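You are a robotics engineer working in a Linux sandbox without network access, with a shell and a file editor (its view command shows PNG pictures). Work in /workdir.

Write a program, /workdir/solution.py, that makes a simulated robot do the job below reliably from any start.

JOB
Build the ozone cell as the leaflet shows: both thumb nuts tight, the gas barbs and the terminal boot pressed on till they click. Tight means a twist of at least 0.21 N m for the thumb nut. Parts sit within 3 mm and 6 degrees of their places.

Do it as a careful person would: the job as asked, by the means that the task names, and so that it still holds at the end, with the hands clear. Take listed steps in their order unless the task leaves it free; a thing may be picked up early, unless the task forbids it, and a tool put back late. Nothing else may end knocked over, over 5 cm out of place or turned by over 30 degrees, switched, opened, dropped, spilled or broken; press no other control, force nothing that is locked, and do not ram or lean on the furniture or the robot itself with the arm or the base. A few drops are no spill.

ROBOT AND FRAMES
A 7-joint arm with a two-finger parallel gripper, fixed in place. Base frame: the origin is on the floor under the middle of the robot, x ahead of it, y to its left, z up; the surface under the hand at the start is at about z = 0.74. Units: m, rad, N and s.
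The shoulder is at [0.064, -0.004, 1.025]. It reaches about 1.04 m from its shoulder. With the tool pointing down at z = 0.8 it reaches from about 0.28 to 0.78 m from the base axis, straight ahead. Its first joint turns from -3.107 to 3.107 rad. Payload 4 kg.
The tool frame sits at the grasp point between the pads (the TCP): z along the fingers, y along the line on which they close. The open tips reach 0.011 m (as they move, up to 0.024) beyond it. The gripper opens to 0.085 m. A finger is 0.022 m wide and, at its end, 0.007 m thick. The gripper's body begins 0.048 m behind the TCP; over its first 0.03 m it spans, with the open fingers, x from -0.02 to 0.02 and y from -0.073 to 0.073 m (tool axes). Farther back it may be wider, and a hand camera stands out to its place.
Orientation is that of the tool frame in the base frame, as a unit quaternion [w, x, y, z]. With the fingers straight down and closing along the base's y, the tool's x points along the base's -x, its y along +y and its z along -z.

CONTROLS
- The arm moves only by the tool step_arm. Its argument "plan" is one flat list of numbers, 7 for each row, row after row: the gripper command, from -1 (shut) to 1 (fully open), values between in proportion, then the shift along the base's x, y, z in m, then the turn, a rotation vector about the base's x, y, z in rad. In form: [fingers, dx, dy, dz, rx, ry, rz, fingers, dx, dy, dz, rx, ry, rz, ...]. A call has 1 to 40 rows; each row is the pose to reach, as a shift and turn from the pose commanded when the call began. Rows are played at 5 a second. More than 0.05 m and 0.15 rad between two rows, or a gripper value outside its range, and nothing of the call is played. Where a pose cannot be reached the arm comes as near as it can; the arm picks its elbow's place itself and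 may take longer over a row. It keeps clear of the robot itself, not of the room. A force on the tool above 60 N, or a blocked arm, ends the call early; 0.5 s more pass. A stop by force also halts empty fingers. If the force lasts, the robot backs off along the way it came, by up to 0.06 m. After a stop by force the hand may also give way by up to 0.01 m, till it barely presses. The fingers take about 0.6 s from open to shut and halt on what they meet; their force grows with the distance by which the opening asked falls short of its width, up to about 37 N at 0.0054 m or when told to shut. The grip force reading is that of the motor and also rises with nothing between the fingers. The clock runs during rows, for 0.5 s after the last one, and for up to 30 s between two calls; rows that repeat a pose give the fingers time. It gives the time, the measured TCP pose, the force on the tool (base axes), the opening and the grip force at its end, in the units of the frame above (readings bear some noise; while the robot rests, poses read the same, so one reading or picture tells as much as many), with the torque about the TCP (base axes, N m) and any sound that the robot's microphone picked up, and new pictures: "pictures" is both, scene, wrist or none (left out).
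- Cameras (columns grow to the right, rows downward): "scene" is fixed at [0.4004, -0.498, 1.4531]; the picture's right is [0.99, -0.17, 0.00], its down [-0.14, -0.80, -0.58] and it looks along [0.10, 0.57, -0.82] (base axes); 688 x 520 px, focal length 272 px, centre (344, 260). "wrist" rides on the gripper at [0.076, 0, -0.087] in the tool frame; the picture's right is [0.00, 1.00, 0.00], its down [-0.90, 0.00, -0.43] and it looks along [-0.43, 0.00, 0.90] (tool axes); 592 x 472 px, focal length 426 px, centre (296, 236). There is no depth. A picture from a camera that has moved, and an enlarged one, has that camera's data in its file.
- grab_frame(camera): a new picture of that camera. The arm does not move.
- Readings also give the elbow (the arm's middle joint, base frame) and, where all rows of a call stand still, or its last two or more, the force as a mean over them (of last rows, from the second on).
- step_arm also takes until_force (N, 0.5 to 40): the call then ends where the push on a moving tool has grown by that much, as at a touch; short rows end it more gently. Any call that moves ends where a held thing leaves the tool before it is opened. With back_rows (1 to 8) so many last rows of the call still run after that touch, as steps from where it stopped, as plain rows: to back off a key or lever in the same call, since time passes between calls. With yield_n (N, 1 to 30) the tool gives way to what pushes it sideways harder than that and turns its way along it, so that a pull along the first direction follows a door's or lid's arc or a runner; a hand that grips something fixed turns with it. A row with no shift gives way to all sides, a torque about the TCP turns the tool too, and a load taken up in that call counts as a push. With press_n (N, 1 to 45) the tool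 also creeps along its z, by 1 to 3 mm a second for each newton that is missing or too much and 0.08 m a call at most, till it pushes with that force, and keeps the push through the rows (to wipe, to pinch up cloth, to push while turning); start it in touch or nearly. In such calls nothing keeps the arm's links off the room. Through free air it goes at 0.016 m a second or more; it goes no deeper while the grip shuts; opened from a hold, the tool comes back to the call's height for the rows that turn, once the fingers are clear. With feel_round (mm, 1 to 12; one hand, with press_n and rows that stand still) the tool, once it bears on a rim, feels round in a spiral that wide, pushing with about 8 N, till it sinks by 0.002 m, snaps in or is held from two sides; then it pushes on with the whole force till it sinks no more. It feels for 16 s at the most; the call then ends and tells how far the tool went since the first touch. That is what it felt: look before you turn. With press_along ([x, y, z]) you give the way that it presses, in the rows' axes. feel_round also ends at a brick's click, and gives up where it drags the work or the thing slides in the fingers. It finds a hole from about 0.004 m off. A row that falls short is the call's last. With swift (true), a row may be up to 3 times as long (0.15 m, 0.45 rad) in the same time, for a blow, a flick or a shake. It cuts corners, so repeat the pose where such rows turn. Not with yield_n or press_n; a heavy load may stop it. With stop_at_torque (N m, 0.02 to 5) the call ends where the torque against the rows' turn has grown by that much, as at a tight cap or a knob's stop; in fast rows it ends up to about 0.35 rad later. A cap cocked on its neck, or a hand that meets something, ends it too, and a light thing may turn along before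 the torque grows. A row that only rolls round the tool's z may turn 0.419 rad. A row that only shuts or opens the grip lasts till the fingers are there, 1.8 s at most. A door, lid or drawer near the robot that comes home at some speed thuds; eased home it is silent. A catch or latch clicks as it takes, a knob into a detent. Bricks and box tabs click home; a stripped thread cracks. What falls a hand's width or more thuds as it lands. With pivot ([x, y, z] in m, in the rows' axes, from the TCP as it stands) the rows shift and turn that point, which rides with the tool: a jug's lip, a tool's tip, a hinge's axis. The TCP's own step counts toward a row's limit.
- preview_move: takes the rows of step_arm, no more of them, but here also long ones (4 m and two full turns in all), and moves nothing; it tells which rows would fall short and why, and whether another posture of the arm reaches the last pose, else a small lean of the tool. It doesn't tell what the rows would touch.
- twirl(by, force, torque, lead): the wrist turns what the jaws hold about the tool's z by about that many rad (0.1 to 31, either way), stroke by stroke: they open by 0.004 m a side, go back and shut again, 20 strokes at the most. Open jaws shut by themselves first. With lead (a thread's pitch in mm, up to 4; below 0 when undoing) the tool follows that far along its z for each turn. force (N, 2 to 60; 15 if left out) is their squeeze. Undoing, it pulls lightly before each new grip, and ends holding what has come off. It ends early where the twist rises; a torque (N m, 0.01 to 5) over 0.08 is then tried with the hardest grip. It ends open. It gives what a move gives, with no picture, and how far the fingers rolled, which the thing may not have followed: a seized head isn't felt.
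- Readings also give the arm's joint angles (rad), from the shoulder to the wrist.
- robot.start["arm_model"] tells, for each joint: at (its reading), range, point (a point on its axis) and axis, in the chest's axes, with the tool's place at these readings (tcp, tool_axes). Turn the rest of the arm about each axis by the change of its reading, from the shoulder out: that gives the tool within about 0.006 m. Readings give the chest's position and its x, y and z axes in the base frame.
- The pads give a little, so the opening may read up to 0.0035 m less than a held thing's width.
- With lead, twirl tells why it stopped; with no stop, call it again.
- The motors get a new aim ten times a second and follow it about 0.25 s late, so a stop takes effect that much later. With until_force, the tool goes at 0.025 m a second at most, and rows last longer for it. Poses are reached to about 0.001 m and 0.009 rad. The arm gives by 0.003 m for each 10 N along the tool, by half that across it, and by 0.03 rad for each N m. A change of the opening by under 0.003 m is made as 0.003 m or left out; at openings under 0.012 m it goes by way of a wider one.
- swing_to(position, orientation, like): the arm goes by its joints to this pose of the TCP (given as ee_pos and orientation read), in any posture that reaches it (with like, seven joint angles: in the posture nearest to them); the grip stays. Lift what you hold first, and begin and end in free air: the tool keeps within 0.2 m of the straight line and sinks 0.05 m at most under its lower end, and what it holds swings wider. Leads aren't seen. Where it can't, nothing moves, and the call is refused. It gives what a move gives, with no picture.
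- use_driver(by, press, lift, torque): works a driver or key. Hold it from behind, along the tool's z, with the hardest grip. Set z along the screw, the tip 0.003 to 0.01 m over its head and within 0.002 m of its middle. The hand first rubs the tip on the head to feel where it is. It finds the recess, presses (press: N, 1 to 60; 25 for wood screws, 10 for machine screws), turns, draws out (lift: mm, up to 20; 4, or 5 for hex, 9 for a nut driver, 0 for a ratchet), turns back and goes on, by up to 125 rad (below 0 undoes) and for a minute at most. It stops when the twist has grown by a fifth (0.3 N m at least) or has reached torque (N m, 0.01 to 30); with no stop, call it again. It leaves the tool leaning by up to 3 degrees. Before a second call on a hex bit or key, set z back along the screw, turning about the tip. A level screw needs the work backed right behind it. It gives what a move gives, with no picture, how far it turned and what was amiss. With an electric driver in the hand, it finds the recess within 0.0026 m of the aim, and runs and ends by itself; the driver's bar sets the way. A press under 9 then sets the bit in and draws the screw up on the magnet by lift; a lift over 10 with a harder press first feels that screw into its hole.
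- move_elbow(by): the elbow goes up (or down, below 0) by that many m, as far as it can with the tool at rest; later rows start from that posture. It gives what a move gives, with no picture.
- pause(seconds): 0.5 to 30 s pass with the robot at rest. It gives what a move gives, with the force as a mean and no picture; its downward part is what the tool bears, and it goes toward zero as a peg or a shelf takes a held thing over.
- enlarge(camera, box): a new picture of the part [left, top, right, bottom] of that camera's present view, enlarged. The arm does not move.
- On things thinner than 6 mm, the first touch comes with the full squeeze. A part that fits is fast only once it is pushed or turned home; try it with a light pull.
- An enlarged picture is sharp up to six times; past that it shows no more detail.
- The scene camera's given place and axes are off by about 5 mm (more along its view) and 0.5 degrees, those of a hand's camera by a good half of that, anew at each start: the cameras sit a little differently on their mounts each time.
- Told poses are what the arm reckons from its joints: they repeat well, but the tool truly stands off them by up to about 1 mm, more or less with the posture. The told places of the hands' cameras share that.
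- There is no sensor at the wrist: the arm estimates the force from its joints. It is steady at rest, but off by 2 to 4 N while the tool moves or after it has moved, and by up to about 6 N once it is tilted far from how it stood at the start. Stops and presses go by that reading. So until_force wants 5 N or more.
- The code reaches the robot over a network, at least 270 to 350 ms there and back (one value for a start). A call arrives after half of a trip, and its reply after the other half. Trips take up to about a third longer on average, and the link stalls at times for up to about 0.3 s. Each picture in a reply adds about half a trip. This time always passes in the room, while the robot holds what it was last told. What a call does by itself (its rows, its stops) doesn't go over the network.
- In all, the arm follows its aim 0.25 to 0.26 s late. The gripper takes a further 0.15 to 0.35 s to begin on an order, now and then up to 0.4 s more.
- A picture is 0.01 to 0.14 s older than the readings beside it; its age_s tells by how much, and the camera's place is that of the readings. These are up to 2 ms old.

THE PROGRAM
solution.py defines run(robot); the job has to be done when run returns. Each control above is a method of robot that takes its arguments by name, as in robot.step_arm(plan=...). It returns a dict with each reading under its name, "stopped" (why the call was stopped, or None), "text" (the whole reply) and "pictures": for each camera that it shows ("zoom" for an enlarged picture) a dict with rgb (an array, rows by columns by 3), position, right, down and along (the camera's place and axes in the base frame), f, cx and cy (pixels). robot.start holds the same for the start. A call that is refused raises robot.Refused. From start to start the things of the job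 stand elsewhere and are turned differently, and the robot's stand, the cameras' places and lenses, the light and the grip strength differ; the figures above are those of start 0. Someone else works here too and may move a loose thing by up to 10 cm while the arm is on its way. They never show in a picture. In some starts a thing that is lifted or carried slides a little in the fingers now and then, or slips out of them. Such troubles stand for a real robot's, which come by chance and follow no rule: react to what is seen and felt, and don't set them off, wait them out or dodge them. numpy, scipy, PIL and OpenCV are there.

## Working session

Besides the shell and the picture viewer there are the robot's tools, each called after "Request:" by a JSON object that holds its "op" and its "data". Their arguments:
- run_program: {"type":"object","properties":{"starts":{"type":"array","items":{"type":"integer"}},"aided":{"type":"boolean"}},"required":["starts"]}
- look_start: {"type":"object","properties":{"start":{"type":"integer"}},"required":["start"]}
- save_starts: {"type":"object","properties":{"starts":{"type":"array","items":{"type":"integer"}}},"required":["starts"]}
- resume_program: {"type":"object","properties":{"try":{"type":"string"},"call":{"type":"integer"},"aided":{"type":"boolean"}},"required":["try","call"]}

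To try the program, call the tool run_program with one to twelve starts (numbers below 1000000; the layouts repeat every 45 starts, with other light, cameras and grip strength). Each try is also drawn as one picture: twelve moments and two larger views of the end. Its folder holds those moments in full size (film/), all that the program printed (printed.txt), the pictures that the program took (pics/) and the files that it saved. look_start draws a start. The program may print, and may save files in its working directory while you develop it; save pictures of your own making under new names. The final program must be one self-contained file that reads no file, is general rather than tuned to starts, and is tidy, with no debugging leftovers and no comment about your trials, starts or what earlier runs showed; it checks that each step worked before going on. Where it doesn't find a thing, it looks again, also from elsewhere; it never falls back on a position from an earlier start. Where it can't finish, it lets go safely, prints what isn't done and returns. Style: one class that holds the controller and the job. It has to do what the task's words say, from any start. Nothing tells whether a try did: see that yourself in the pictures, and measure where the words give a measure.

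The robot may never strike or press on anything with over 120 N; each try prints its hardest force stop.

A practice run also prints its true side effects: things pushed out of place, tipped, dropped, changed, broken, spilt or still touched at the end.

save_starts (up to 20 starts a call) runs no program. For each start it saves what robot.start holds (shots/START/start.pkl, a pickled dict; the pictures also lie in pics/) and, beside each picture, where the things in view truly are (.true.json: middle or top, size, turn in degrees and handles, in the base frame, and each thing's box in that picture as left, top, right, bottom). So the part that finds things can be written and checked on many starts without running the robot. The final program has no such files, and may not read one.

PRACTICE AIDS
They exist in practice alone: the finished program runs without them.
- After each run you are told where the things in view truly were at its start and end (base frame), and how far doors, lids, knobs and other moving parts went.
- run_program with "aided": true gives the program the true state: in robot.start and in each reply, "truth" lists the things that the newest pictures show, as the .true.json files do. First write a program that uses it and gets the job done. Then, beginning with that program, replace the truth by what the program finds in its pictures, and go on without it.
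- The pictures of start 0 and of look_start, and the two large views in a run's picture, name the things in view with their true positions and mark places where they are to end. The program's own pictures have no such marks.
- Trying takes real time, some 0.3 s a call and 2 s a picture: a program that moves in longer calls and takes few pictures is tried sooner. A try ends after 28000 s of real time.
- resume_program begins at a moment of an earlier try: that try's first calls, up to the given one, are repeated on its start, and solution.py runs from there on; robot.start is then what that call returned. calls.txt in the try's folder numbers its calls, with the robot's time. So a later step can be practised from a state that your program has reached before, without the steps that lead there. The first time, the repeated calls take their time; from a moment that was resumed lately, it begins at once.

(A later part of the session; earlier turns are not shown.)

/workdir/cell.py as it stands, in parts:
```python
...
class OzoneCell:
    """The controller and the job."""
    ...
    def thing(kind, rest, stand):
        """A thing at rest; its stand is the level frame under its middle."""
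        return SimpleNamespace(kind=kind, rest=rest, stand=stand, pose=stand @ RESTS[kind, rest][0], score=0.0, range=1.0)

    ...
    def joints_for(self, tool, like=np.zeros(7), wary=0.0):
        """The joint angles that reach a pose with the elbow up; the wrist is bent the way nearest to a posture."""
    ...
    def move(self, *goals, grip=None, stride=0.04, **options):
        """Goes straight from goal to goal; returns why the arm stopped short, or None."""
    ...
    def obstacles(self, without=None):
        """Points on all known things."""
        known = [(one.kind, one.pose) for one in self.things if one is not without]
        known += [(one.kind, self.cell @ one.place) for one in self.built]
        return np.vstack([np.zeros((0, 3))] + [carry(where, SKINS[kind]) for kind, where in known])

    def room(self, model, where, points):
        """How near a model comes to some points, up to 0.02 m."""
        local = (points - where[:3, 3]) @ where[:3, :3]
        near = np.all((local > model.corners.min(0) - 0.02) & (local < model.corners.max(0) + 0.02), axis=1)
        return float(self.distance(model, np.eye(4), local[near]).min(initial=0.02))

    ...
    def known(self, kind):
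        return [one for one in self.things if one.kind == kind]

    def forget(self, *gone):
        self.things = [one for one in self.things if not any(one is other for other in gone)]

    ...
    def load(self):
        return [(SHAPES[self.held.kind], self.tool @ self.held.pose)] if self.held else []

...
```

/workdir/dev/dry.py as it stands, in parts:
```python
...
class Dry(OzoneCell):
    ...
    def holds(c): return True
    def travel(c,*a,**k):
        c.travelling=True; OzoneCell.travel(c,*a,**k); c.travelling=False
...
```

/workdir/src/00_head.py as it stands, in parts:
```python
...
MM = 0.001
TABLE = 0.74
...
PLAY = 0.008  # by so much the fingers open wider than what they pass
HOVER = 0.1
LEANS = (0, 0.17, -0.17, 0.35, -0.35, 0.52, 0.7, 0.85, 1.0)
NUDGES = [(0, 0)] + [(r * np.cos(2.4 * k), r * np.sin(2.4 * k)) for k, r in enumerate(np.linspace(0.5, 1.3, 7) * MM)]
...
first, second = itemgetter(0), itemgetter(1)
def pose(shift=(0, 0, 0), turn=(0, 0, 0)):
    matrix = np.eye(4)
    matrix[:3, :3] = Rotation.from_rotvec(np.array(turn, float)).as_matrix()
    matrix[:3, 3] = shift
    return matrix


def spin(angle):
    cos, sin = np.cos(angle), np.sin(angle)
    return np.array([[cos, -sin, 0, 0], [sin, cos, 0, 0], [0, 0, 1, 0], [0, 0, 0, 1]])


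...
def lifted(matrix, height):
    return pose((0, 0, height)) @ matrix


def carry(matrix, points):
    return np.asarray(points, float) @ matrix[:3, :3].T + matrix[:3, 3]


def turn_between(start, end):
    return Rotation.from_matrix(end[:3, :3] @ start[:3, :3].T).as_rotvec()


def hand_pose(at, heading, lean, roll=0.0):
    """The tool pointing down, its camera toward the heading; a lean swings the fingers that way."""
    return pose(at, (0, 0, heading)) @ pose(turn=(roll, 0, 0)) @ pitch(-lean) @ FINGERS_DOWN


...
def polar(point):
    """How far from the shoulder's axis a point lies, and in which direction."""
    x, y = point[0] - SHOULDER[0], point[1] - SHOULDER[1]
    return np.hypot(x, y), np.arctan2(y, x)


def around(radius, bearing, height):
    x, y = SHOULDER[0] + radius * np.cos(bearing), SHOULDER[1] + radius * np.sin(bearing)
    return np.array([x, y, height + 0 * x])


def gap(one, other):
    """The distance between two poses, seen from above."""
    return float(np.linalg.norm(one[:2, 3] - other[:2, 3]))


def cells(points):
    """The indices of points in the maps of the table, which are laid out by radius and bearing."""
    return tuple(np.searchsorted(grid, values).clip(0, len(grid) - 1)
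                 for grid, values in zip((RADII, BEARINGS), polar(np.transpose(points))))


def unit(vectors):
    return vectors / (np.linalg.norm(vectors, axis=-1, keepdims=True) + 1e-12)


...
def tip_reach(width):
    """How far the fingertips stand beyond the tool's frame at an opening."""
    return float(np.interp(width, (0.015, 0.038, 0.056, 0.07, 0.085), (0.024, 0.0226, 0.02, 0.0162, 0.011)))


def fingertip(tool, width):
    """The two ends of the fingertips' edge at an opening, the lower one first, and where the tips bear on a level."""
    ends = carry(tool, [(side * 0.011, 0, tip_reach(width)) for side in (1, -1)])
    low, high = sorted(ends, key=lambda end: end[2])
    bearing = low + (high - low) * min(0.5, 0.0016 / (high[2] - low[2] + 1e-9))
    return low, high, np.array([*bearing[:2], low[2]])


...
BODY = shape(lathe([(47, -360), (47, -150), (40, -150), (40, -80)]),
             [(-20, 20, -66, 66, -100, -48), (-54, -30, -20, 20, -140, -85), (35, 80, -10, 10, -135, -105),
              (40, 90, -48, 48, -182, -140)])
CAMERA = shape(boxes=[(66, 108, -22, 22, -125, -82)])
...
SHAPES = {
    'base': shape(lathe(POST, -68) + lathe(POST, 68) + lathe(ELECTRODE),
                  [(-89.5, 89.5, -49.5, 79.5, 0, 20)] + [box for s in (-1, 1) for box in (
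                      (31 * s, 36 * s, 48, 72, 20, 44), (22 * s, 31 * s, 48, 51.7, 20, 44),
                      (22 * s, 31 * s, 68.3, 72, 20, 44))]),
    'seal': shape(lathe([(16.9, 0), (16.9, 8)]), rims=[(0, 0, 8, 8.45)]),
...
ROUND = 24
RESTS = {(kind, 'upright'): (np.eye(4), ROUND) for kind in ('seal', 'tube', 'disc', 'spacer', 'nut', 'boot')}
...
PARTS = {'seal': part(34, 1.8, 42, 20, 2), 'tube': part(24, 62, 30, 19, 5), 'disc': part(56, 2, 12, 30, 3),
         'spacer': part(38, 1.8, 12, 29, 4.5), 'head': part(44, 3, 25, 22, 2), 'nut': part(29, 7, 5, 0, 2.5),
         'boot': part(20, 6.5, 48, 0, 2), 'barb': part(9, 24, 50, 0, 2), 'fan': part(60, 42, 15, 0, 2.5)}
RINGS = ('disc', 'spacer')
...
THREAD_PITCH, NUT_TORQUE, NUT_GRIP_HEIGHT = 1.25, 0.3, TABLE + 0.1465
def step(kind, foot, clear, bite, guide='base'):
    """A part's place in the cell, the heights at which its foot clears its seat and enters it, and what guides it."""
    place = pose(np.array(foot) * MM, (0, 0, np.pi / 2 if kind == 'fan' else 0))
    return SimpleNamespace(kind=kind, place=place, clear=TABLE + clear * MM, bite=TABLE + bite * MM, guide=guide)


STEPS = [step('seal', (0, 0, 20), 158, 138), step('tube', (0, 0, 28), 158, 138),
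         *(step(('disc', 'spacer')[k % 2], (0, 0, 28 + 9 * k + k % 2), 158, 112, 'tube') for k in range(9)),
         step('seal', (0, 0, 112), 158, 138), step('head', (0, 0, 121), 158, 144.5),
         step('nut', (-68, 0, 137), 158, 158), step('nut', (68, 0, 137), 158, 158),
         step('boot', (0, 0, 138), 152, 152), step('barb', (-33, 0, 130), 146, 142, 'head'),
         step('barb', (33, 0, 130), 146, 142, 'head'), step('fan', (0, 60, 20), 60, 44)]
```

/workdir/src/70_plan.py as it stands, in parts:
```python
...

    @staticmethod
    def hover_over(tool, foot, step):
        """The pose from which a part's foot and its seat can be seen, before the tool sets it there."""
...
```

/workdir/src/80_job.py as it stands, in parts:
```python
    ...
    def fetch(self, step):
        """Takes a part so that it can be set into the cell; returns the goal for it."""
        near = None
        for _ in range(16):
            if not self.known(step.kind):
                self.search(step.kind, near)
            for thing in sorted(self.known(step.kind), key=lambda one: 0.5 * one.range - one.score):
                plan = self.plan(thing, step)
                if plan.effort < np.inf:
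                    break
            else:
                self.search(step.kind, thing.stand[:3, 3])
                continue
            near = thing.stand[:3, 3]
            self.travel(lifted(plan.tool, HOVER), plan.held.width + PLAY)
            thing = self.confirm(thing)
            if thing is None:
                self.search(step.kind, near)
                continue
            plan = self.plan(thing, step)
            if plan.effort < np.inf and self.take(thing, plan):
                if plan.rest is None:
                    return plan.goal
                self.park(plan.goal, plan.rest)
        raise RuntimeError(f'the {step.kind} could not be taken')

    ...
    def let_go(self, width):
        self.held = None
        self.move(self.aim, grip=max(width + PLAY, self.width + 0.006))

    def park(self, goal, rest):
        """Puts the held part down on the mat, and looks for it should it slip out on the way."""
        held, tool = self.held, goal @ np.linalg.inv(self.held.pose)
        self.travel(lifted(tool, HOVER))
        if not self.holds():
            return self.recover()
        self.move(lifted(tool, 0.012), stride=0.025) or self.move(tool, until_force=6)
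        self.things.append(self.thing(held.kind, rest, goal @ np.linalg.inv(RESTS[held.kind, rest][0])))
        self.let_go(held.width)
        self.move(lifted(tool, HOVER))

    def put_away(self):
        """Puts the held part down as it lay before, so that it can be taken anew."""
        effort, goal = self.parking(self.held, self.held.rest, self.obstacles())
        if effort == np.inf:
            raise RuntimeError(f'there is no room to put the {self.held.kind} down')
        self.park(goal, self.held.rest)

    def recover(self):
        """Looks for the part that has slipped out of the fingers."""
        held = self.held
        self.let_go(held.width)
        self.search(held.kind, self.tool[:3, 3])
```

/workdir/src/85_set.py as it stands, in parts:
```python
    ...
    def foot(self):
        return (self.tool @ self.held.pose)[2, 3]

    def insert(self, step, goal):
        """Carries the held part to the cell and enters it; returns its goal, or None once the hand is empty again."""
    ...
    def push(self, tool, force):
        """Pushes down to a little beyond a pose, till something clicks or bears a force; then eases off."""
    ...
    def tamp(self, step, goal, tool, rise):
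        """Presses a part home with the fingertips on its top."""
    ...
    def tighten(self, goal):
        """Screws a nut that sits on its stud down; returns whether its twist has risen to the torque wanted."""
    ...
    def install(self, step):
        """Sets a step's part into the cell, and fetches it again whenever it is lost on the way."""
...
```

```bash
cd /workdir && cat src/85_set.py; cat dev/h0.py dev/t1.py dev/sum.py dev/dry.py
```

```text
    # ------------------------------------------------------------------ setting a part into the cell

    def seat(self, step):
        """The pose at which a step's part belongs, going by the part that guides it."""
        if step.guide == 'base':
            return self.cell @ step.place
        guide = next(one for one in self.built if one.kind == step.guide)
        mouth = np.array([*step.place[:2, 3], step.bite - TABLE])
        astray = carry(guide.place @ np.linalg.inv(guide.meant), mouth) - mouth
        return self.cell @ pose((*astray[:2], 0)) @ step.place

    def see_held(self, view):
        """Corrects the held part's pose in the hand; returns whether the view leaves no doubt about it."""
        model, axes = SHAPES[self.held.kind], self.tool[:3, :3]
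        squashed = self.tool @ np.diag([1, min(1.0, self.width / 0.034) if self.held.kind == 'seal' else 1, 1, 1])
        expected = squashed @ self.held.pose
        where, support = self.fit([view], model, expected, (0.0003, 0.0004, 0.0002, 0.003, 0.004, 0.004), axes, reach=5)
        slid, better = self.seek(view, model, expected, (0.003, 0.0004, 0.003, 0.01, 0.12, 0.01), axes)
        where = np.linalg.inv(squashed) @ (slid if better > support + 0.15 else where)
        if max(support, better) > 0.35:
            self.held.pose = pose(where[:3, 3], turn_between(np.eye(4), where))
        return max(support, better) > 0.35

    def see_cell(self, view, step):
        """Corrects the poses of the base and of a step's guide; returns whether the base is about where it was."""
        where, support = self.fit([view], SHAPES['base'], self.cell, (0.0006, 0.0006, 0.0004, 0.001, 0.001, 0.003),
                                  screens=self.assembly()[1:] + self.load(), reach=3)
        if support < 0.45:
            return False
        self.cell = where
        for guide in self.built[1:]:
            if guide.kind == step.guide:
                others = [(SHAPES[one.kind], self.cell @ one.place) for one in self.built if one is not guide]
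                where, _ = self.fit([view], SHAPES[guide.kind], self.cell @ guide.place,
                                    (0.0005, 0.0005, 0.0002, 0.004, 0.004, 0.003), screens=others + self.load(), reach=3)
                guide.place = np.linalg.inv(self.cell) @ where
        return True

    def aligned(self, step):
        """The held part's goal, turned as little as may be from how it hangs now."""
        seat = self.seat(step)
        turn = seat[:3, :3].T @ (self.tool @ self.held.pose)[:3, :3]
        angle = np.arctan2(turn[1, 0] - turn[0, 1], turn[0, 0] + turn[1, 1])
        return seat @ spin(np.round(angle / np.pi) * np.pi if step.kind in ('head', 'fan') else angle)

    def foot(self):
        return (self.tool @ self.held.pose)[2, 3]

    def insert(self, step, goal):
        """Carries the held part to the cell and enters it; returns its goal, or None once the hand is empty again."""
        for attempt in range(5):
            hover = self.hover_over(goal @ np.linalg.inv(self.held.pose), goal[2, 3], step)
            self.travel(hover)
            if not self.holds():
                break
            view = self.look()
            if not self.see_held(view):
                break
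            if not self.see_cell(view, step):
                self.find_cell()
            elif np.linalg.norm(turn_between(self.tool @ self.held.pose, self.aligned(step))) < 0.1:
                goal = self.enter(step, self.aligned(step), NUDGES if attempt else NUDGES[:4])
                if goal is not None:
                    return goal
                self.move(lifted(self.aim, hover[2, 3] - self.aim[2, 3]))
            effort, goal = self.placing(self.held, step, self.obstacles())
            if effort == np.inf:
                break
        self.put_away() if self.holds() else self.recover()
        return None

    def enter(self, step, goal, nudges):
        """Brings the held part down until it has entered its seat or has slipped out over it.

        Returns the goal that let it in, or None."""
        tool, tight = goal @ np.linalg.inv(self.held.pose), step.kind == 'seal'
        to_bite = step.bite - goal[2, 3]
        self.move(lifted(tool, self.aim[2, 3] - tool[2, 3]), lifted(tool, step.clear + 0.006 - goal[2, 3]), stride=0.02)
        if tight and self.holds() and not self.move(lifted(tool, to_bite + 0.003), until_force=5):
            self.move(self.aim, grip=0)
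        for x, y in nudges:
            tried = pose((x, y, 0)) @ tool
            if x or y:
                self.move(lifted(tried, self.tool[2, 3] + 0.003 - tool[2, 3]))
            if self.holds():
                self.move(lifted(tried, to_bite - (0.02 if tight else 0.008)), until_force=18 if tight else 5)
            if not self.holds() or self.foot() < step.bite - (0.002 if tight else 0.004):
                return pose((x, y, 0)) @ goal
        return None

    def push(self, tool, force):
        """Pushes down to a little beyond a pose, till something clicks or bears a force; then eases off."""
        clicks = self.clicks
        self.move(tool, until_force=float(np.clip(force - self.reply['ft_force'][2], 5, 30)))
        for _ in range(40):
            if self.clicks > clicks or self.reply['ft_force'][2] > force - 2 or self.tool[2, 3] < tool[2, 3] - 0.004:
                break
            self.move(lifted(self.aim, -0.004))
        self.move(lifted(self.aim, self.tool[2, 3] - self.aim[2, 3]))

    def bring_home(self, step, tool):
        """Takes a part that has entered its seat as far as the grip is good for, and lets go of it."""
        if self.holds() and step.kind in (*RINGS, 'nut'):
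            self.move(self.release_pose(tool, step.kind), until_force=PARTS[step.kind].push)
        elif self.holds() and step.kind != 'seal':
            self.push(tool, PARTS[step.kind].push)
        self.let_go(PARTS[step.kind].width)

    def rise(self, step, goal, tool):
        """Backs off and looks how far above its goal a part sits; None where it isn't to be seen there."""
        hover = self.hover_over(tool, goal[2, 3], step)
        self.move(lifted(self.aim, hover[2, 3] - self.aim[2, 3]))
        for spot in (hover, pose((hover - tool)[:3, 3] * (1, 1, 0) + (0, 0, 0.04)) @ hover):
            self.travel(spot)
            view, screens = self.look(), self.assembly()
            fits = [self.fit([view], SHAPES[step.kind], lifted(goal, height), (0.0004, 0.0004, 0.002, 0.01, 0.01, 0.004),
                             screens=screens, reach=3) for height in np.arange(0, step.clear - goal[2, 3], 0.004)]
            where, support = max(fits, key=second)
            if support > 0.4:
                return where[2, 3] - goal[2, 3]
        return None

    def tamp(self, step, goal, tool, rise):
        """Presses a part home with the fingertips on its top."""
        handling = PARTS[step.kind]
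        top = goal[:3, 3] + (0, 0, SHAPES[step.kind].corners[:, 2].max())
        tool = pose(top - fingertip(tool, handling.tamp)[2]) @ tool
        lowest = self.release_pose(tool, step.kind)
        above = lifted(tool, max(rise + 0.006, lowest[2, 3] - tool[2, 3]))
        self.move(lifted(above, max(0.0, self.aim[2, 3] - above[2, 3])))
        self.move(above, until_force=8)
        self.move(self.aim, grip=handling.tamp)
        self.push(lowest, handling.push)
        self.move(lifted(self.aim, 0.004))
        self.move(self.aim, grip=handling.width + PLAY)

    def tighten(self, goal):
        """Screws a nut that sits on its stud down; returns whether its twist has risen to the torque wanted."""
        width = PARTS['nut'].width
        for _ in range(5):
            grip = hand_pose((*goal[:2, 3], NUT_GRIP_HEIGHT + tip_reach(width)), np.arctan2(*self.tool[1::-1, 0]), 0)
            self.move(lifted(grip, max(0.0, self.aim[2, 3] - grip[2, 3])), grip=width + PLAY)
            if self.move(grip, until_force=8):
                return False
            self.note(self.robot.twirl(by=31.0, lead=THREAD_PITCH, torque=NUT_TORQUE))
            self.aim = self.tool
            if self.reply['stopped']:
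                tight = 'torque' in self.reply['stopped']
                self.move(self.aim, grip=width + PLAY)
                return tight
        return False

    def secure(self, step, goal):
        """Brings a part that has entered its seat home and checks it; returns False where the part isn't there."""
        tool, clicks = goal @ np.linalg.inv(self.held.pose), self.clicks
        self.bring_home(step, tool)
        firm = self.clicks > clicks if step.kind in CLICKING else step.kind not in ('seal', 'nut')
        for _ in range(5):
            rise = self.rise(step, goal, tool)
            if rise is None:
                return False
            if firm and rise < PARTS[step.kind].leeway:
                return True
            if step.kind == 'nut':
                firm = self.tighten(goal)
            else:
                self.tamp(step, goal, tool, rise)
                firm = True
        raise RuntimeError(f'the {step.kind} does not go home')

    def install(self, step):
        """Sets a step's part into the cell, and fetches it again whenever it is lost on the way."""
        for _ in range(8):
            goal = self.insert(step, self.fetch(step))
            if goal is None:
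                continue
            if self.secure(step, goal):
                place = np.linalg.inv(self.cell) @ goal
                self.built.append(SimpleNamespace(kind=step.kind, place=place, meant=place))
                return
            self.find_cell()
            self.search(step.kind, goal[:3, 3])
        raise RuntimeError(f'the {step.kind} does not go into its place')

    # ------------------------------------------------------------------ the job

    def withdraw(self):
        """Leaves the hand empty, open and clear of the work."""
        if self.held and self.holds():
            self.move(lifted(self.aim, max(0.0, TABLE + 0.175 - self.foot())))
            self.put_away()
        self.held = None
        self.look_down(0.45, polar(self.tool[:3, 3])[1], 1.3)

    def work(self):
        try:
            self.survey()
            for step in STEPS:
                self.install(step)
            print('The cell is built: both nuts are tight, and the boot, the barbs and the fan are home.')
        except (RuntimeError, self.robot.Refused) as trouble:
            left = ', '.join(step.kind for step in STEPS[max(0, len(self.built) - 1):])
            print(f'The cell is not finished, as {trouble}. Not done: {left}.')
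        try:
            self.withdraw()
        except (RuntimeError, self.robot.Refused) as trouble:
            print(f'The hand could not withdraw, as {trouble}.')


def run(robot):
    OzoneCell(robot).work()


# ---- dev harness
import pickle, time, os
np.set_printoptions(precision=2, suppress=True, linewidth=170)
LOG=open('log.txt','w')
def log(*a): print(*a,file=LOG,flush=True)
def six(T): return np.r_[T[:3,3]*1000,np.degrees(Rotation.from_matrix(T[:3,:3]).as_rotvec())]
def brief(x):
    if isinstance(x,np.ndarray) and x.shape==(4,4): return 'T'+str((x[:3,3]*1000).round(1))
    if isinstance(x,SimpleNamespace):
        if hasattr(x,'effort'): return f'plan({x.effort:.2f}'+(f' direct={x.direct} lean={np.degrees(np.arccos(-x.tool[2,2])):.0f})' if hasattr(x,'tool') else ')')
        if hasattr(x,'rest'): return f'{x.kind}/{x.rest[0]}{(x.stand[:2,3]*1000).round(0)}s{x.score:.2f}'
        if hasattr(x,'kind'): return x.kind
        return 'model' if hasattr(x,'cones') else 'view'
    if isinstance(x,list) and x and isinstance(x[0],tuple): return f'[{len(x)}]'
    if isinstance(x,(list,tuple)): return '('+' '.join(brief(i) for i in x)+')'
    if isinstance(x,(float,np.floating)): return f'{x:.3g}'
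    return str(x)
class Spy:
    def __init__(s,r): s.r=r; s.start=r.start; s.Refused=r.Refused; s.n=0; s.quiet=False; s.states={}; s.last={}
    def __getattr__(s,name):
        def f(**k):
            s.n+=1
            try: r=getattr(s.r,name)(**k)
            except s.Refused as e: log(f'   #{s.n} {name} REFUSED',e,np.round(k.get('like',0),2)); raise
            if r.get('truth'): s.last=r
            if name in('grab_frame','enlarge'): log(f'   #{s.n} {name}'); return r
            if s.quiet: return r
            extra={a:b for a,b in r.items() if not a.startswith('stop') and a not in('truth','text','pictures','stopped','clock','ee_pos','orientation','ft_force','moment','gripper_width','grip_force','joint angles','elbow','chest position','chest axes','arm_model',"joints allow a turn about the tool's z of",'mean force')}
            log(f'   #{s.n} {name}',f"{len(k['plan'])//7}r" if 'plan' in k else '',{a:b for a,b in k.items() if a not in('plan','position','orientation','like')} or '','t',r.get('clock'),(np.array(r['ee_pos'])*1000),'F',np.round(r.get('mean force',r['ft_force'])),'w',r['gripper_width'],r['grip_force'],(r['stopped'] or '').replace('the force on the tool changed by as much as was asked; the commanded pose now lies on','FORCE;'+' '*99)[:110].strip(),extra or '',(np.array(r['joint angles']),np.round(k['like'],2)) if 'like' in k and abs(np.array(r['joint angles'])-k['like']).max()>0.2 else '')
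            return r
        return f
def trace(name,show_args=True):
    g=getattr(OzoneCell,name)
    def f(self,*a,**k):
        t=time.process_time(); r=g(self,*a,**k); log(name,brief(a) if show_args else '','->',brief(r),f'{time.process_time()-t:.1f}s'); return r
    setattr(OzoneCell,name,f)
for n in ('plan','confirm','take','park','search','see_held','see_cell','enter','insert','push','rise','tighten','install','find_cell','put_away'): trace(n)
trace('observe',False)
_fit=OzoneCell.fit
def fit(self,views,model,where,*a,**k):
    T,s=_fit(self,views,model,where,*a,**k)
    import sys
    who=sys._getframe(1).f_code.co_name
    if who in ('see_held','see_cell','calibrate'):
        log('      fit',[n for n in SHAPES if SHAPES[n] is model],'d',np.r_[(carry(T,model.middle)-carry(where,model.middle))*1000,np.degrees(turn_between(where,T))],round(s,2))
    return T,s
OzoneCell.fit=fit
STATE=('drift','on_hand','mount','aim','grip','things','built','cell','held','clutter')
def save(c,tag):
    pickle.dump({k:getattr(c,k) for k in STATE},open(f'state_{tag}.pkl','wb')); log('== saved',tag,'at call',c.robot.n)
def restore(robot,path):
    c=OzoneCell.__new__(OzoneCell); c.robot=Spy(robot); c.__dict__.update(pickle.load(open(path,'rb')))
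    if not hasattr(c,'drift'): c.drift=np.eye(4); c.on_hand=c.lens.told.copy(); c.on_hand[:3,3]=(.0763,0,-.0874)
    c.note(robot.start if 'ee_pos' in robot.start else robot.pause(seconds=0.5)); return c

def foot(c): return round(((c.tool@c.held.pose)[2,3]-TABLE)*1000,1)
def foot(c): return round(((c.tool@c.held.pose)[2,3]-TABLE)*1000,1)
def truth(c,*names):
    for t in c.robot.last.get('truth',[]) if hasattr(c.robot,'last') else []:
        if any(n in t['name'] for n in names): log('   TRUE',t['name'],np.round(carry(np.linalg.inv(c.cell),t['centre'])*1000,1),t['yaw'],t['tilt'],t['foot_top_z'])
def probe(c,tool,heights,limit=45):
    for h in heights:
        c.robot.quiet=True; c.move(lifted(tool,h),lifted(tool,h),lifted(tool,h)); c.robot.quiet=False
        F=c.reply.get('mean force',c.reply['ft_force']); log('  probe',round(h*1000,1),'foot',foot(c),np.round(F,1),c.reply['moment'],(c.tool[:2,3]-tool[:2,3])*1000,c.reply.get('heard',''))
        if F[2]>limit: break
_seek=OzoneCell.seek
def seek(self,view,model,where,*a,**k):
    T,s=_seek(self,view,model,where,*a,**k); log('      seek',[n for n in SHAPES if SHAPES[n] is model],'d',np.r_[self.tool[:3,:3].T@(carry(T,model.middle)-carry(where,model.middle))*1000,np.degrees(self.tool[:3,:3].T@turn_between(where,T))],round(s,2)); return T,s
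OzoneCell.seek=seek
_look=OzoneCell.look
def look(self):
    v=_look(self); self.robot.states[self.robot.n]={k:pickle.dumps(getattr(self,k)) for k in STATE+('tool','width') if k!='clutter'}; return v
OzoneCell.look=look
_install=OzoneCell.install
def install(self,step):
    k=[i for i,s in enumerate(STEPS) if s is step][0]; log('==== step',k,step.kind); save(self,f'step{k}'); return _install(self,step)
OzoneCell.install=install
def guarded(c,f):
    import traceback
    try: f()
    except Exception as e: log(traceback.format_exc()); print('FAILED',repr(e))
    pickle.dump(c.robot.states,open('looks.pkl','wb'))

def run(robot):
    c=OzoneCell(Spy(robot)); guarded(c,c.work)
"sum.py run : one line per step"
import sys,glob,re
for d in sorted(glob.glob(f'/workdir/runs/{sys.argv[1]}*')):
    print('#####',d.split('/')[-1]); out=''
    for l in open(d+'/log.txt'):
        if l.startswith('==== step'): print(out); out=l[10:].strip()+':'
        elif m:=re.match(r"      fit \['(\w+)'\] d .* (\S+)$",l): out+=f' {m[1][:2]}{m[2][1:]}' if out else ''
        elif m:=re.match(r"      seek \['(\w+)'\] d (.*) (\S+)$",l): out+=f' S{m[3][1:]}'
        elif m:=re.match(r'plan .*lean=(\d+)',l): lean=('' if 'direct=True' in l else 'P')+m[1]
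        elif l.startswith('take'): out+=f' L{lean}'+(' TAKEFAIL' if '-> False' in l else '')
        elif l.startswith('confirm') and '-> None' in l: out+=' UNCONF'
        elif l.startswith('enter') and '-> None' in l: out+=' NOENTER'
        elif l.startswith(('search','find_cell','put_away','park','scan','tamp')): out+=' '+l.split()[0].upper()
        elif l.startswith('rise'): x=l.split('-> ')[1].split()[0]; out+=' rise='+(x if x=='None' else f'{float(x)*1000:.1f}')
        elif l.startswith('install') and '-> False' in l: out+=' NOTDONE'
        elif 'twirl' in l: out+=' tw'+re.search(r"rolled': (-?\d+)",l)[1]+('!' if 'twist' in l else '')
        elif 'REFUSED' in l: out+=' ref'
        elif "'until_force': 5}" in l or "'until_force': 30}" in l: out+=' .'
        if 'left the tool' in l: out+=' SLIP'
        elif 'stopped' in l and 'FORCE;' not in l and 'twirl' not in l: out+=' STOP['+l.split('stopped')[1][:50].strip()+']'
        if m:=re.search(r"'heard': '([^']*)'",l): out+=f' <{m[1]}>'
        if 'Error' in l and not l.startswith(' '): out+=' '+l.strip()
    print(out)
"dry.py seeds... : kinematic dry run. seed<100: stored layout; else a re-scattered one"
import sys,time,copy; sys.path.insert(0,'/workdir/dev')
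from off import *
class Refused(Exception): pass
class Fake:
    Refused=Refused
    def __init__(s): s.q=np.array([0.8,0.28,0,1.45,0,1.4,2.27]); s.T=OzoneCell.tool_at(s.q); s.notes=[]; s.n=0
    def reply(s,**k): return dict(orientation=np.roll(Rotation.from_matrix(s.T[:3,:3]).as_quat(),1),ee_pos=s.T[:3,3].copy(),gripper_width=s.c.held.width if s.c.held else s.c.grip or s.c.want,grip_force=9,ft_force=[0,0,99],**{'joint angles':s.q.copy()},**{'stopped':None,**k})
    def check(s,T,what):
        c=s.c
        if not c.travelling: return
        p=c.passage(T,s.pts)
        if min(p[:2])<0.004 or p[2]<-0.002: s.notes.append(f'{what}{np.round(p*1000)}')
    def step_arm(s,plan,**k):
        T0=s.T; s.pts=s.c.obstacles(); s.n+=1
        for r in np.reshape(plan,(-1,7)):
            s.T=pose(T0[:3,3]+r[1:4],r[4:])@pose(-T0[:3,3])@T0; q=s.c.joints_for(s.T,s.q)
            if np.abs(OzoneCell.tool_at(q)-s.T).max()>0.002 or np.any(np.abs(q)>JOINT_LIMITS+.03) or np.abs(q-s.q).max()>1.2: s.notes.append(f'row{np.round(s.q,1)}->{np.round(q,1)}')
            s.q=q; s.check(s.T,'move')
        return s.reply()
    def swing_to(s,position,orientation,like):
        s.pts=s.c.obstacles(); s.n+=1
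        for q in np.linspace(s.q,like,30): s.check(OzoneCell.tool_at(q),'swing')
        s.q=np.array(like); s.T=pose(position,Rotation.from_quat(np.roll(orientation,-1)).as_rotvec()); return s.reply()
    def twirl(s,**k): return s.reply(stopped='torque')
class Dry(OzoneCell):
    def __init__(c,L):
        c.__dict__.update(copy.deepcopy(L)); c.robot=Fake(); c.robot.c=c; c.drift=c.mount=np.eye(4); c.held=None; c.grip=OPEN; c.clicks=0; c.want=0; c.travelling=False
        c.note(c.robot.reply()); c.aim=c.tool; c.log=[]
    def look(c): return SimpleNamespace(screens=[])
    def confirm(c,t): return t
    def see_held(c,v): return True
    def see_cell(c,v,s): return True
    def search(c,kind,near=None): raise RuntimeError('cannot get '+kind+str([t.stand[:2,3] for t in c.known(kind)]))
    def fit(c,views,model,where,*a,**k): return where,1-where[2,3]/10
    def holds(c): return True
    def travel(c,*a,**k):
        c.travelling=True; OzoneCell.travel(c,*a,**k); c.travelling=False
    def take(c,thing,plan):
        c.want=plan.held.width; c.log.append(f"{plan.rest[0].upper() if plan.rest else ''}{np.degrees(np.arccos(-plan.tool[2,2].clip(-1,1))):.0f}"+(f'e{plan.effort:.0f}' if plan.effort>7 else '')); return OzoneCell.take(c,thing,plan)
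def scatter(L,seed):
    rng=np.random.default_rng(seed); c=Dry(L[list(L)[seed%len(L)]]); old=[t for t in c.things if t.score>1.2]; c.things=[]
    c.cell=pose(c.cell[:3,3])@spin(rng.uniform(0,7))
    for t in sorted(old,key=lambda t:-SHAPES[t.kind].radius):
        rest='lying' if seed>=1000 and t.kind in('tube','fan') else 'upright' if seed>=1000 and t.kind=='boot' else t.rest
        for _ in range(2000):
            p=t.stand[:3,3]+np.r_[rng.normal(size=2)*0.09,0]; n=c.thing(t.kind,rest,pose(p,(0,0,rng.uniform(0,7)))); P=carry(n.pose,SHAPES[t.kind].corners)
            if 0.3<polar(p)[0]<0.86 and p[0]>0.3 and c.clutter[cells(np.vstack([P,P+(.03,0,0)]))].max()==0 and c.distance(SHAPES[t.kind],n.pose,c.obstacles()).min()>(0.006 if t.kind=='barb' else 0.02): break
        n.score=1.8; c.things.append(n)
    return {k:getattr(c,k) for k in L[list(L)[0]]}
if __name__=='__main__':
  L=pickle.load(open('/workdir/dev/layouts.pkl','rb'))
  for seed in map(int,sys.argv[1:]):
    c=Dry(L[seed] if seed<100 else scatter(L,seed)); t=time.time(); out=[]
    for k,s in enumerate(STEPS):
        c.log=[]; c.robot.notes=[]
        try: c.install(s)
        except RuntimeError as e:
            c.log.append(f'FAIL({e})'); c.held=None; c.forget(*c.known(s.kind)[:1]); c.built.append(SimpleNamespace(kind=s.kind,place=s.place,meant=s.place))
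        out.append(s.kind[:2]+'/'.join(c.log[:4]+c.log[4:][-1:])+(f' !{len(c.robot.notes)}{c.robot.notes[0]}' if c.robot.notes else ''))
    print(seed,f'{time.time()-t:.0f}s',c.robot.n,' '.join(out),flush=True)
```

```bash
cd /workdir && cp -r src /tmp/src_v2a && python3 - <<'EOF'
import re
def sub(path, old, new, count=1):
    s=open(path).read()
    assert s.count(old)>=1, (path, old)
    open(path,'w').write(s.replace(old,new,count))

sub('src/00_head.py','LEANS = (0, 0.17, -0.17, 0.35, -0.35, 0.52, 0.7, 0.85, 1.0)','LEANS = (0, 0.17, -0.17, 0.35, -0.35, 0.52, -0.52, 0.7, -0.7, 0.85, 1.0)')

s=open('src/70_plan.py').read()
i=s.index('    @staticmethod\n    def hover_over')
s=s[:i]+'''    def easiest(self, options, width, points):
        """Of some options (cost, tool, hover, result): the least cost with the effort added, and its result."""
        best = (np.inf, None)
        for cost, tool, hover, result in sorted(options, key=first):
            if cost < best[0]:
                best = min(best, (cost + self.effort(tool, hover, width, points), result), key=first)
        return best

    @staticmethod
    def hover_over(tool, step):
        """The pose from which a step's part and its seat can be seen, before the tool sets it there."""
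        back = unit(np.cross(tool[:3, 1], (0, 0, 1))) * (0.03 if step.kind != 'fan' else 0)
        return pose(back + (0, 0, step.clear + 0.02 - step.height)) @ tool

    def release_pose(self, tool, step):
        """Where a part is let go: a seal once it is on the rod, a ring as low as it can be brought, else at its place."""
        if step.kind == 'seal':
            return lifted(tool, step.bite - 0.02 - step.height)
        if step.kind in RINGS:
            rod = carry(self.cell, [(0, 0, z) for z in np.arange(0.02, 0.1521, 0.004)])
            for height in np.arange(0, 0.1, 0.004):
                if min(self.room(model, lifted(tool, height), rod) for model in (BODY, CAMERA)) > 0.013:
                    return lifted(tool, height)
        return tool

    def placing(self, held, step, points):
        """The least effort for setting a held part into the cell, and the goal for it."""
        fold, options = RESTS.get((held.kind, 'upright'), (None, ROUND))[1], []
        for turn in np.linspace(0, 2 * np.pi, fold, endpoint=False):
            goal = self.cell @ step.place @ spin(turn)
            tool = goal @ np.linalg.inv(held.pose)
            options.append((0.25 * abs(self.joints_for(tool)[6]), self.release_pose(tool, step),
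                            self.hover_over(tool, step), goal))
        return self.easiest(options, held.width, points)

    def tamping(self, step, goal, rise):
        """The tool's pose with the fingertips on a part that is home, and how far above that pose it has to stop."""
        opening, points = PARTS[step.kind].tamp, self.obstacles()
        top = goal[:3, 3] + (0, 0, SHAPES[step.kind].corners[:, 2].max())
        hands = [self.aim] + [hand_pose(top, heading, lean) for lean in LEANS if lean >= 0 and step.kind in ('seal', *RINGS)
                              for heading in np.linspace(0, 2 * np.pi, 36, endpoint=False)]
        tools = [pose(top - fingertip(hand, opening)[2]) @ hand for hand in hands]
        for short in np.arange(0, max(rise, MM), 0.015):
            effort, tool = self.easiest([(np.linalg.norm(turn_between(self.aim, tool)), lifted(tool, short),
                                          self.hover_over(tool, step), tool) for tool in tools], opening, points)
            if effort < np.inf:
                return tool, short
        raise RuntimeError(f'there is no room to press the {step.kind} home')

    def parkings(self, held, rest, points):
        """The options for putting a held part down where it is easy to take, the cheapest first."""
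        options = []
        for radius in (0.48, 0.42, 0.54, 0.6, 0.36):
            for bearing in np.arange(-0.9, 0.91, 0.1):
                spot = around(radius, bearing, TABLE)
                space = np.linalg.norm(points[::7, :2] - spot[:2], axis=1).min() - SHAPES[held.kind].radius
                cost = 30 * max(0.0, 0.07 - space) + np.linalg.norm(spot - held.origin) + 3 * abs(radius - 0.48)
                for turn in np.arange(-3, 5) * np.pi / 4 if space > 0.02 and self.bare[cells(spot)] else ():
                    parked = self.thing(held.kind, rest, pose(spot, (0, 0, bearing + np.pi + turn)))
                    tool = parked.pose @ np.linalg.inv(held.pose)
                    options.append((cost + 0.5 * abs(turn) * (rest == 'lying') + 0.1 * abs(self.joints_for(tool)[6]),
                                    tool, lifted(tool, HOVER), parked))
        return sorted(options, key=first)[:120]

    def plan(self, thing, step, may_park=True):
        """The best way to take a thing: for its place in the cell, else to stand it up or to lay it down elsewhere.

        The plan's rest is how the thing is put down, None for the cell."""
        points, best = self.obstacles(thing), SimpleNamespace(effort=np.inf)
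        uses = [(None, 0)] + [(thing.rest, 6)] * may_park
        uses += [('upright', 3.5)] * (may_park and thing.rest == 'lying' and thing.kind in ('tube', 'fan'))
        for rest, detour in uses:
            for lean in LEANS if rest or thing.kind != 'nut' else (0,):
                base = detour + 3 * abs(lean)
                grasps = self.grasps(thing, lean, rest != thing.rest) if base < best.effort else ()
                options = [(base + 0.15 * np.linalg.norm(turn_between(self.aim, tool)) + 0.1 * abs(self.joints_for(tool)[6])
                            + 20 * gap(tool, thing.stand) * bool(rest)
                            + self.effort(tool, lifted(tool, HOVER), width, points), tool, width) for tool, width in grasps]
                for effort, tool, width in sorted(options, key=first)[:2]:
                    if effort < best.effort:
                        held = SimpleNamespace(kind=thing.kind, pose=np.linalg.inv(tool) @ thing.pose, width=width,
                                               rest=thing.rest, origin=thing.stand[:3, 3])
                        more, goal = (self.easiest(self.parkings(held, rest, points), width, points) if rest
                                      else self.placing(held, step, points))
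                        if effort + more < best.effort:
                            best = SimpleNamespace(effort=effort + more, tool=tool, held=held, goal=goal, rest=rest)
        return best
'''
open('src/70_plan.py','w').write(s)

sub('src/00_head.py','''    return SimpleNamespace(kind=kind, place=place, clear=TABLE + clear * MM, bite=TABLE + bite * MM, guide=guide)''',
'''    height, clear, bite = TABLE + np.array([foot[2], clear, bite]) * MM
    return SimpleNamespace(kind=kind, place=place, height=height, clear=clear, bite=bite, guide=guide)''')

s=open('src/80_job.py').read()
i=s.index('    def park(self'); j=s.index('    def recover')
s=s[:i]+'''    def park(self, rest, step=None):
        """Puts the held part down on the mat, if possible so that it can then be taken for a step."""
        held, points = self.held, self.obstacles()
        options, choices = self.parkings(held, rest, points), []
        while len(choices) < 20 and not any(effort < 6 for effort, _ in choices):
            _, parked = self.easiest(options, held.width, points)
            if parked is None:
                break
            options = [option for option in options if option[-1] is not parked]
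            choices.append((self.plan(parked, step, may_park=False).effort if step else 0, parked))
        if not choices:
            raise RuntimeError(f'there is no room to put the {held.kind} down')
        parked = min(choices, key=first)[1]
        tool = parked.pose @ np.linalg.inv(held.pose)
        self.travel(lifted(tool, HOVER))
        if not self.holds():
            return self.recover()
        self.move(lifted(tool, 0.012), stride=0.025) or self.move(tool, until_force=6)
        self.things.append(parked)
        self.let_go(held.width)
        self.move(lifted(tool, HOVER))

'''+s[j:]
s=s.replace("self.park(plan.goal, plan.rest)","self.park(plan.rest, step)")
open('src/80_job.py','w').write(s)

p='src/85_set.py'
sub(p,"self.hover_over(goal @ np.linalg.inv(self.held.pose), goal[2, 3], step)","self.hover_over(goal @ np.linalg.inv(self.held.pose), step)")
sub(p,"self.put_away() if self.holds() else self.recover()","self.park(self.held.rest, step) if self.holds() else self.recover()")
sub(p,"self.move(self.release_pose(tool, step.kind), until_force","self.move(self.release_pose(tool, step), until_force")
sub(p,"hover = self.hover_over(tool, goal[2, 3], step)\n        self.move(lifted(self.aim","hover = self.hover_over(tool, step)\n        self.move(lifted(self.aim")
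sub(p,"            self.put_away()\n","            self.park(self.held.rest)\n")
s=open(p).read()
i=s.index('    def tamp(self'); j=s.index('    def tighten')
s=s[:i]+'''    def tamp(self, step, tool, rise, short):
        """Presses a part down with the fingertips on its top."""
        handling = PARTS[step.kind]
        hover, above = self.hover_over(tool, step), lifted(tool, max(rise, short) + 0.006)
        self.travel(hover, handling.tamp + PLAY)
        self.move(lifted(tool, hover[2, 3] - tool[2, 3]))
        if not self.move(above, until_force=8):
            self.move(above, grip=handling.tamp)
            self.push(lifted(tool, short), handling.push)
            self.move(lifted(self.aim, 0.004))
            self.move(self.aim, grip=handling.tamp + PLAY)

'''+s[j:]
s=s.replace('''        for _ in range(5):
            rise = self.rise(step, goal, tool)
            if rise is None:
                return False
            if firm and rise < PARTS[step.kind].leeway:
                return True
            if step.kind == 'nut':
                firm = self.tighten(goal)
            else:
                self.tamp(step, goal, tool, rise)
                firm = True
''','''        leeway = PARTS[step.kind].leeway
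        for _ in range(5):
            rise = self.rise(step, goal, tool)
            if rise is None:
                return False
            if firm and rise < leeway:
                return True
            if step.kind == 'nut':
                firm = self.tighten(goal)
                continue
            tool, short = self.tamping(step, goal, rise)
            self.tamp(step, tool, rise, short)
            firm = True
            if step is STEPS[0]:  # the tube takes this seal the rest of the way, where the hand has no room
                leeway = PARTS['seal'].leeway + short
''')
open(p,'w').write(s)
EOF
./build.sh && sed -i 's/def fit(c,views,model,where,\*a,\*\*k): return where,1-where\[2,3\]\/10/def rise(c,step,goal,tool):\n        c.fit=lambda views,model,where,*a,**k: (where,1-where[2,3]\/10); OzoneCell.rise(c,step,goal,tool); c.first=getattr(c,"first",0)+1\n        return step.bite-0.02-step.height if step.kind=="seal" and c.first%2 else 0\n    def secure(c,*a): c.first=0; return OzoneCell.secure(c,*a)\n    def tamp(c,step,tool,rise,short): c.log.append(f"T{np.degrees(np.arccos(-tool[2,2].clip(-1,1))):.0f}"+(f"+{short*1000:.0f}" if short else "")); OzoneCell.tamp(c,step,tool,rise,short)/' dev/dry.py && nproc && export OMP_NUM_THREADS=1 && for s in 1 2 4 5 8 12 15 17; do python3 dev/dry.py $s & done; wait
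```

```text
2
4 101s 358 se0/T49 tu40 di0 sp0 di0 sp0 di0 sp0 di0 sp0 di0 se0/T0 he0 nu0 nu0 bo30/T60 ba10/T80 ba10/T80 fa10
2 118s 358 se10/T57 tu10 di0 sp0 di0 sp0 di0 sp0 di0 sp0 di0 se0/T0 he0 nu0 nu0 bo10/T80 ba10/T80 ba10/T80 fa10
12 123s 362 se0/T40 tu10 di0 sp0 di0 sp0 di0 sp0 di0 sp0 di0 se0/T0 he0 nu0 nu0 boL10/30/T60 ba10/T80 ba10/T80 fa10
5 123s 349 se0/T49 tu10 di0 sp0 di0 sp0 di20 sp10 di0 sp0 di57 se0/T0 he0 nu0 nu0 bo10/T80 ba10/T80 ba0/T90 fa10
1 129s 368 se0/T57 tu10 di0 sp10 di0 sp0 di0 sp0 di0 sp0 di10 se10/T10 he0 nu0 nu0 bo10/T80 baL0e7/10/T80 ba10/T80 fa10
17 129s 380 se0/T49 tu10 di0 sp0 di0 sp0 di0 sp0 di10 sp10 di0 se0/T0 he0 nu0 nuU10/0 bo10/T80 baL0/L0/10/T80 ba10/T80 fa10
15 129s 367 se0/T40 tu0 di0 sp0 di0 sp0 di0 sp0 di20 sp0 di0 se0/T0 he20 nuU10e7/0 nu0 bo10/T80 ba10/T80 ba10/T80 fa10
8 134s 375 se20/T49 tu10 di0 sp0 di0 sp49 di10 sp0 di0 sp0 di0 se0/T0 he10 nu0 nuU10e7/0 bo10/FAIL(there is no room to press the boot home) baL10e7/30/T60 ba10/T80 fa20
```

```bash
cd /workdir && python3 - <<'EOF'
def sub(path, old, new, count=1):
    s=open(path).read()
    assert s.count(old)>=1, (path, old)
    open(path,'w').write(s.replace(old,new,count))
p='src/70_plan.py'
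sub(p,'''        hands = [self.aim] + [hand_pose(top, heading, lean) for lean in LEANS if lean >= 0 and step.kind in ('seal', *RINGS)
                              for heading in np.linspace(0, 2 * np.pi, 36, endpoint=False)]
        tools = [pose(top - fingertip(hand, opening)[2]) @ hand for hand in hands]
        for short in np.arange(0, max(rise, MM), 0.015):
            effort, tool = self.easiest([(np.linalg.norm(turn_between(self.aim, tool)), lifted(tool, short),
                                          self.hover_over(tool, step), tool) for tool in tools], opening, points)
''','''        hands = [goal @ hand_pose((0, 0, 0), heading, lean) for lean in LEANS if lean >= 0
                 for heading in np.linspace(0, 2 * np.pi, 4 if step.kind in ('head', 'fan') else 36, endpoint=False)]
        tools = [pose(top - fingertip(hand, opening)[2]) @ hand for hand in hands]
        costs = [2 * np.arccos(-tool[2, 2].clip(-1, 1)) + 0.3 * np.linalg.norm(turn_between(self.aim, tool)) for tool in tools]
        for short in np.arange(0, max(rise, MM), 0.015):
            effort, tool = self.easiest([(cost, lifted(tool, short), self.hover_over(tool, step), tool)
                                         for cost, tool in zip(costs, tools)], opening, points)
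''')
sub(p,"for lean in LEANS if rest or thing.kind != 'nut' else (0,):","for lean in LEANS:")
p='src/85_set.py'
sub(p,'''        width = PARTS['nut'].width
        for _ in range(5):
            grip = hand_pose((*goal[:2, 3], NUT_GRIP_HEIGHT + tip_reach(width)), np.arctan2(*self.tool[1::-1, 0]), 0)
            self.move(lifted(grip, max(0.0, self.aim[2, 3] - grip[2, 3])), grip=width + PLAY)
''','''        width = PARTS['nut'].width
        place = (*goal[:2, 3], NUT_GRIP_HEIGHT + tip_reach(width))
        self.travel(lifted(hand_pose(place, polar(place)[1], 0), 0.04), width + PLAY)
        for _ in range(5):
            grip = hand_pose(place, np.arctan2(*self.tool[1::-1, 0]), 0)
            self.move(lifted(grip, max(0.0, self.aim[2, 3] - grip[2, 3])), grip=width + PLAY)
''')
EOF
./build.sh; cat > /tmp/d17.py <<'EOF'
import sys; sys.path.insert(0,'/workdir/dev')
from dry import *
L=pickle.load(open('/workdir/dev/layouts.pkl','rb'))
c=Dry(L[17])
for s in STEPS[:16]:
    c.forget(*c.known(s.kind)[:1]); c.built.append(SimpleNamespace(kind=s.kind,place=s.place,meant=s.place))
s=STEPS[16]
print([(t.kind,t.stand[:2,3].round(3),round(t.score,2)) for t in c.things], c.cell[:3,3])
_p=OzoneCell.plan
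def plan(self,t,step,may_park=True):
    r=_p(self,t,step,may_park); print('plan',t.stand[:2,3].round(3),round(np.degrees(np.arctan2(*t.stand[1::-1,0]))),may_park,round(r.effort,2),getattr(r,'rest',0)); return r
OzoneCell.plan=plan
c.install(s); print(c.log)
EOF
OMP_NUM_THREADS=1 python3 /tmp/d17.py; cat dev/t_sur.py dev/off.py
```

```text
[('block', array([ 0.64, -0.22]), np.float64(1.7)), ('barb', array([ 0.68, -0.18]), np.float64(1.47)), ('barb', array([ 0.5 , -0.07]), np.float64(1.31)), ('fan', array([ 0.37, -0.22]), np.float64(1.77))] [0.62 0.02 0.74]
plan [ 0.68 -0.18] 89 True 6.98 lying
plan [ 0.68 -0.18] 89 True 6.97 lying
plan [ 0.5  -0.19] 157 False 1.47 None
plan [ 0.5  -0.07] -112 True 7.02 lying
plan [ 0.5  -0.07] -112 True 7.02 lying
plan [0.52 0.14] -118 False 1.58 None
plan [ 0.5  -0.19] 157 True 1.31 None
plan [ 0.5  -0.19] 157 True 1.06 None
['L0', 'L0e7', '10', 'T0']
import sys,time; sys.path.insert(0,'/workdir/dev')
from off import *
L={}
for n,D in data():
    c=C.OzoneCell.__new__(C.OzoneCell); c.mount=np.eye(4); c.things=[]; c.built=[]; c.held=None; c.cell=None; c.drift=np.eye(4); c.clutter=np.zeros((len(RADII),len(BEARINGS)))
    sv=[c.prepare(p,T_of(p),0.085) for p in D['survey']]; bv=[c.prepare(p,T_of(p),0.085) for p in D['base']]
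    c.cell=max((o for v in sv for o in c.spot(v,kinds=('base',))),key=lambda o:o.score).pose
    for reach in (14,8,4,2.5): c.cell,s=c.fit(bv,SHAPES['base'],c.cell,(0.004,0.004,0.0003,0.001,0.001,0.03),reach=reach,calibrate=True)
    c.built=[SimpleNamespace(kind='base',place=np.eye(4))]
    for v in sv+bv: c.observe(v)
    c.map_clutter(sv)
    c.on_hand=np.linalg.inv(bv[0].tool)@bv[0].told
    want=dict(seal=2,tube=1,disc=5,spacer=4,head=1,nut=2,boot=1,barb=2,fan=1,block=1)
    print(n,round(s,2),{k:len(c.known(k)) for k in want if len(c.known(k))!=want[k]},'barbs',[(t.stand[:2,3].round(2),round(t.score,2)) for t in c.known('barb')],'min',min((round(t.score,2),t.kind) for t in c.things if t.kind!='barb'))
    L[n]={k:getattr(c,k) for k in ('cell','things','built','clutter','bare','on_hand')}
pickle.dump(L,open('/workdir/dev/layouts.pkl','wb'))
"offline helpers"
import sys,glob,pickle,json,numpy as np,cv2
from PIL import Image
sys.path[:0]=['/workdir','/workdir/dev']
np.set_printoptions(precision=2,suppress=True,linewidth=170)
from mont import mont
import cell as C
from cell import *
def blank():
    c=C.OzoneCell.__new__(C.OzoneCell); c.mount=np.eye(4); c.things=[]; c.fitted=[]; c.cell=None; c.mat=None; c.heights=None; c.held=None
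    return c
def T_of(p):
    T=pose(p['tcp']); T[:3,:3]=p['R']; return T
def data():
    for f in sorted(glob.glob('/workdir/runs/008_start*/data.pkl'),key=lambda f:int(f.split('start')[1].split('/')[0])): yield int(f.split('start')[1].split('/')[0]),pickle.load(open(f,'rb'))
def true_cell(D):
    b=[t for t in D['truth'] if t['name']=='cell base'][0]
    return pose((*b['centre'][:2],TABLE),(0,0,np.radians(b['yaw'])))@pose((0,-0.015,0))
def overlay(c,v,items,scale=2,crop=True,screens=(),pad=12):
    im=cv2.resize(v.rgb,None,fx=scale,fy=scale,interpolation=cv2.INTER_CUBIC); allp=[]
    for m,T in items:
        m=SHAPES[m] if isinstance(m,str) else m
        P,t=c.outline(v,m,T,[*screens,*v.screens])
        if not len(P): continue
        px,n=c.normals(v,T,P,t); miss,ok=c.match(v,px,n,1.5); allp.append(px)
        for p,k in zip(px,ok&(abs(miss)<0.8)): cv2.circle(im,tuple(np.round(((p+.5)*scale-.5)*8).astype(int)),6,(0,255,0) if k else (255,0,255),-1,shift=3)
    if crop and allp:
        a=np.vstack(allp); l,t=np.maximum(a.min(0)-pad,0)*scale; r,b=(a.max(0)+pad)*scale; im=im[int(t):int(b),int(l):int(r)]
    return im
def loadpic(path):
    p=json.load(open(path+'.json')); p['rgb']=np.array(Image.open(path+'.png').convert('RGB')); return p
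def state(run,tag):
    c=C.OzoneCell.__new__(C.OzoneCell); c.__dict__.update(pickle.load(open(glob.glob(f'/workdir/runs/{run}*/state_{tag}.pkl')[0],'rb'))); return c
def view_of(c,run,n,width=0.05):
    p=loadpic(glob.glob(f'/workdir/runs/{run}*/pics/{n:03d}_*.png')[0][:-4]); c.tool=c.told_pose(p)@np.linalg.inv(c.on_hand if hasattr(c,'on_hand') else c.lens.told); c.width=width
    return c.prepare(p,c.tool,width)
def show(*ims):
    h=max(i.shape[0] for i in ims); Image.fromarray(np.hstack([np.pad(i,((0,h-i.shape[0]),(0,4),(0,0))) for i in ims])).save('/tmp/a.png')
def six(T): return np.r_[T[:3,3]*1000,np.degrees(Rotation.from_matrix(T[:3,:3]).as_rotvec())]
import see,re
def at_look(run,call):
    "controller state and view at a look of a run"
    d=see.folder(run); S=pickle.load(open(d+'/looks.pkl','rb'))[call]
    c=C.OzoneCell.__new__(C.OzoneCell); c.__dict__.update({k:pickle.loads(v) for k,v in S.items()})
    return c,c.prepare(loadpic(see.picmap(run)[call][:-4]),c.tool,c.width)
def looks(run,what):
    "calls of the pictures that were followed by a log line starting with what"
    out=[]; call=None; kind=None
    for l in open(see.folder(run)+'/log.txt'):
        if m:=re.search(r'#(\d+) grab_frame',l): call=int(m[1])
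        if l.startswith('==== step'): kind=l.split()[-1]
        if l.startswith(what): out.append((kind,call))
    return out
```

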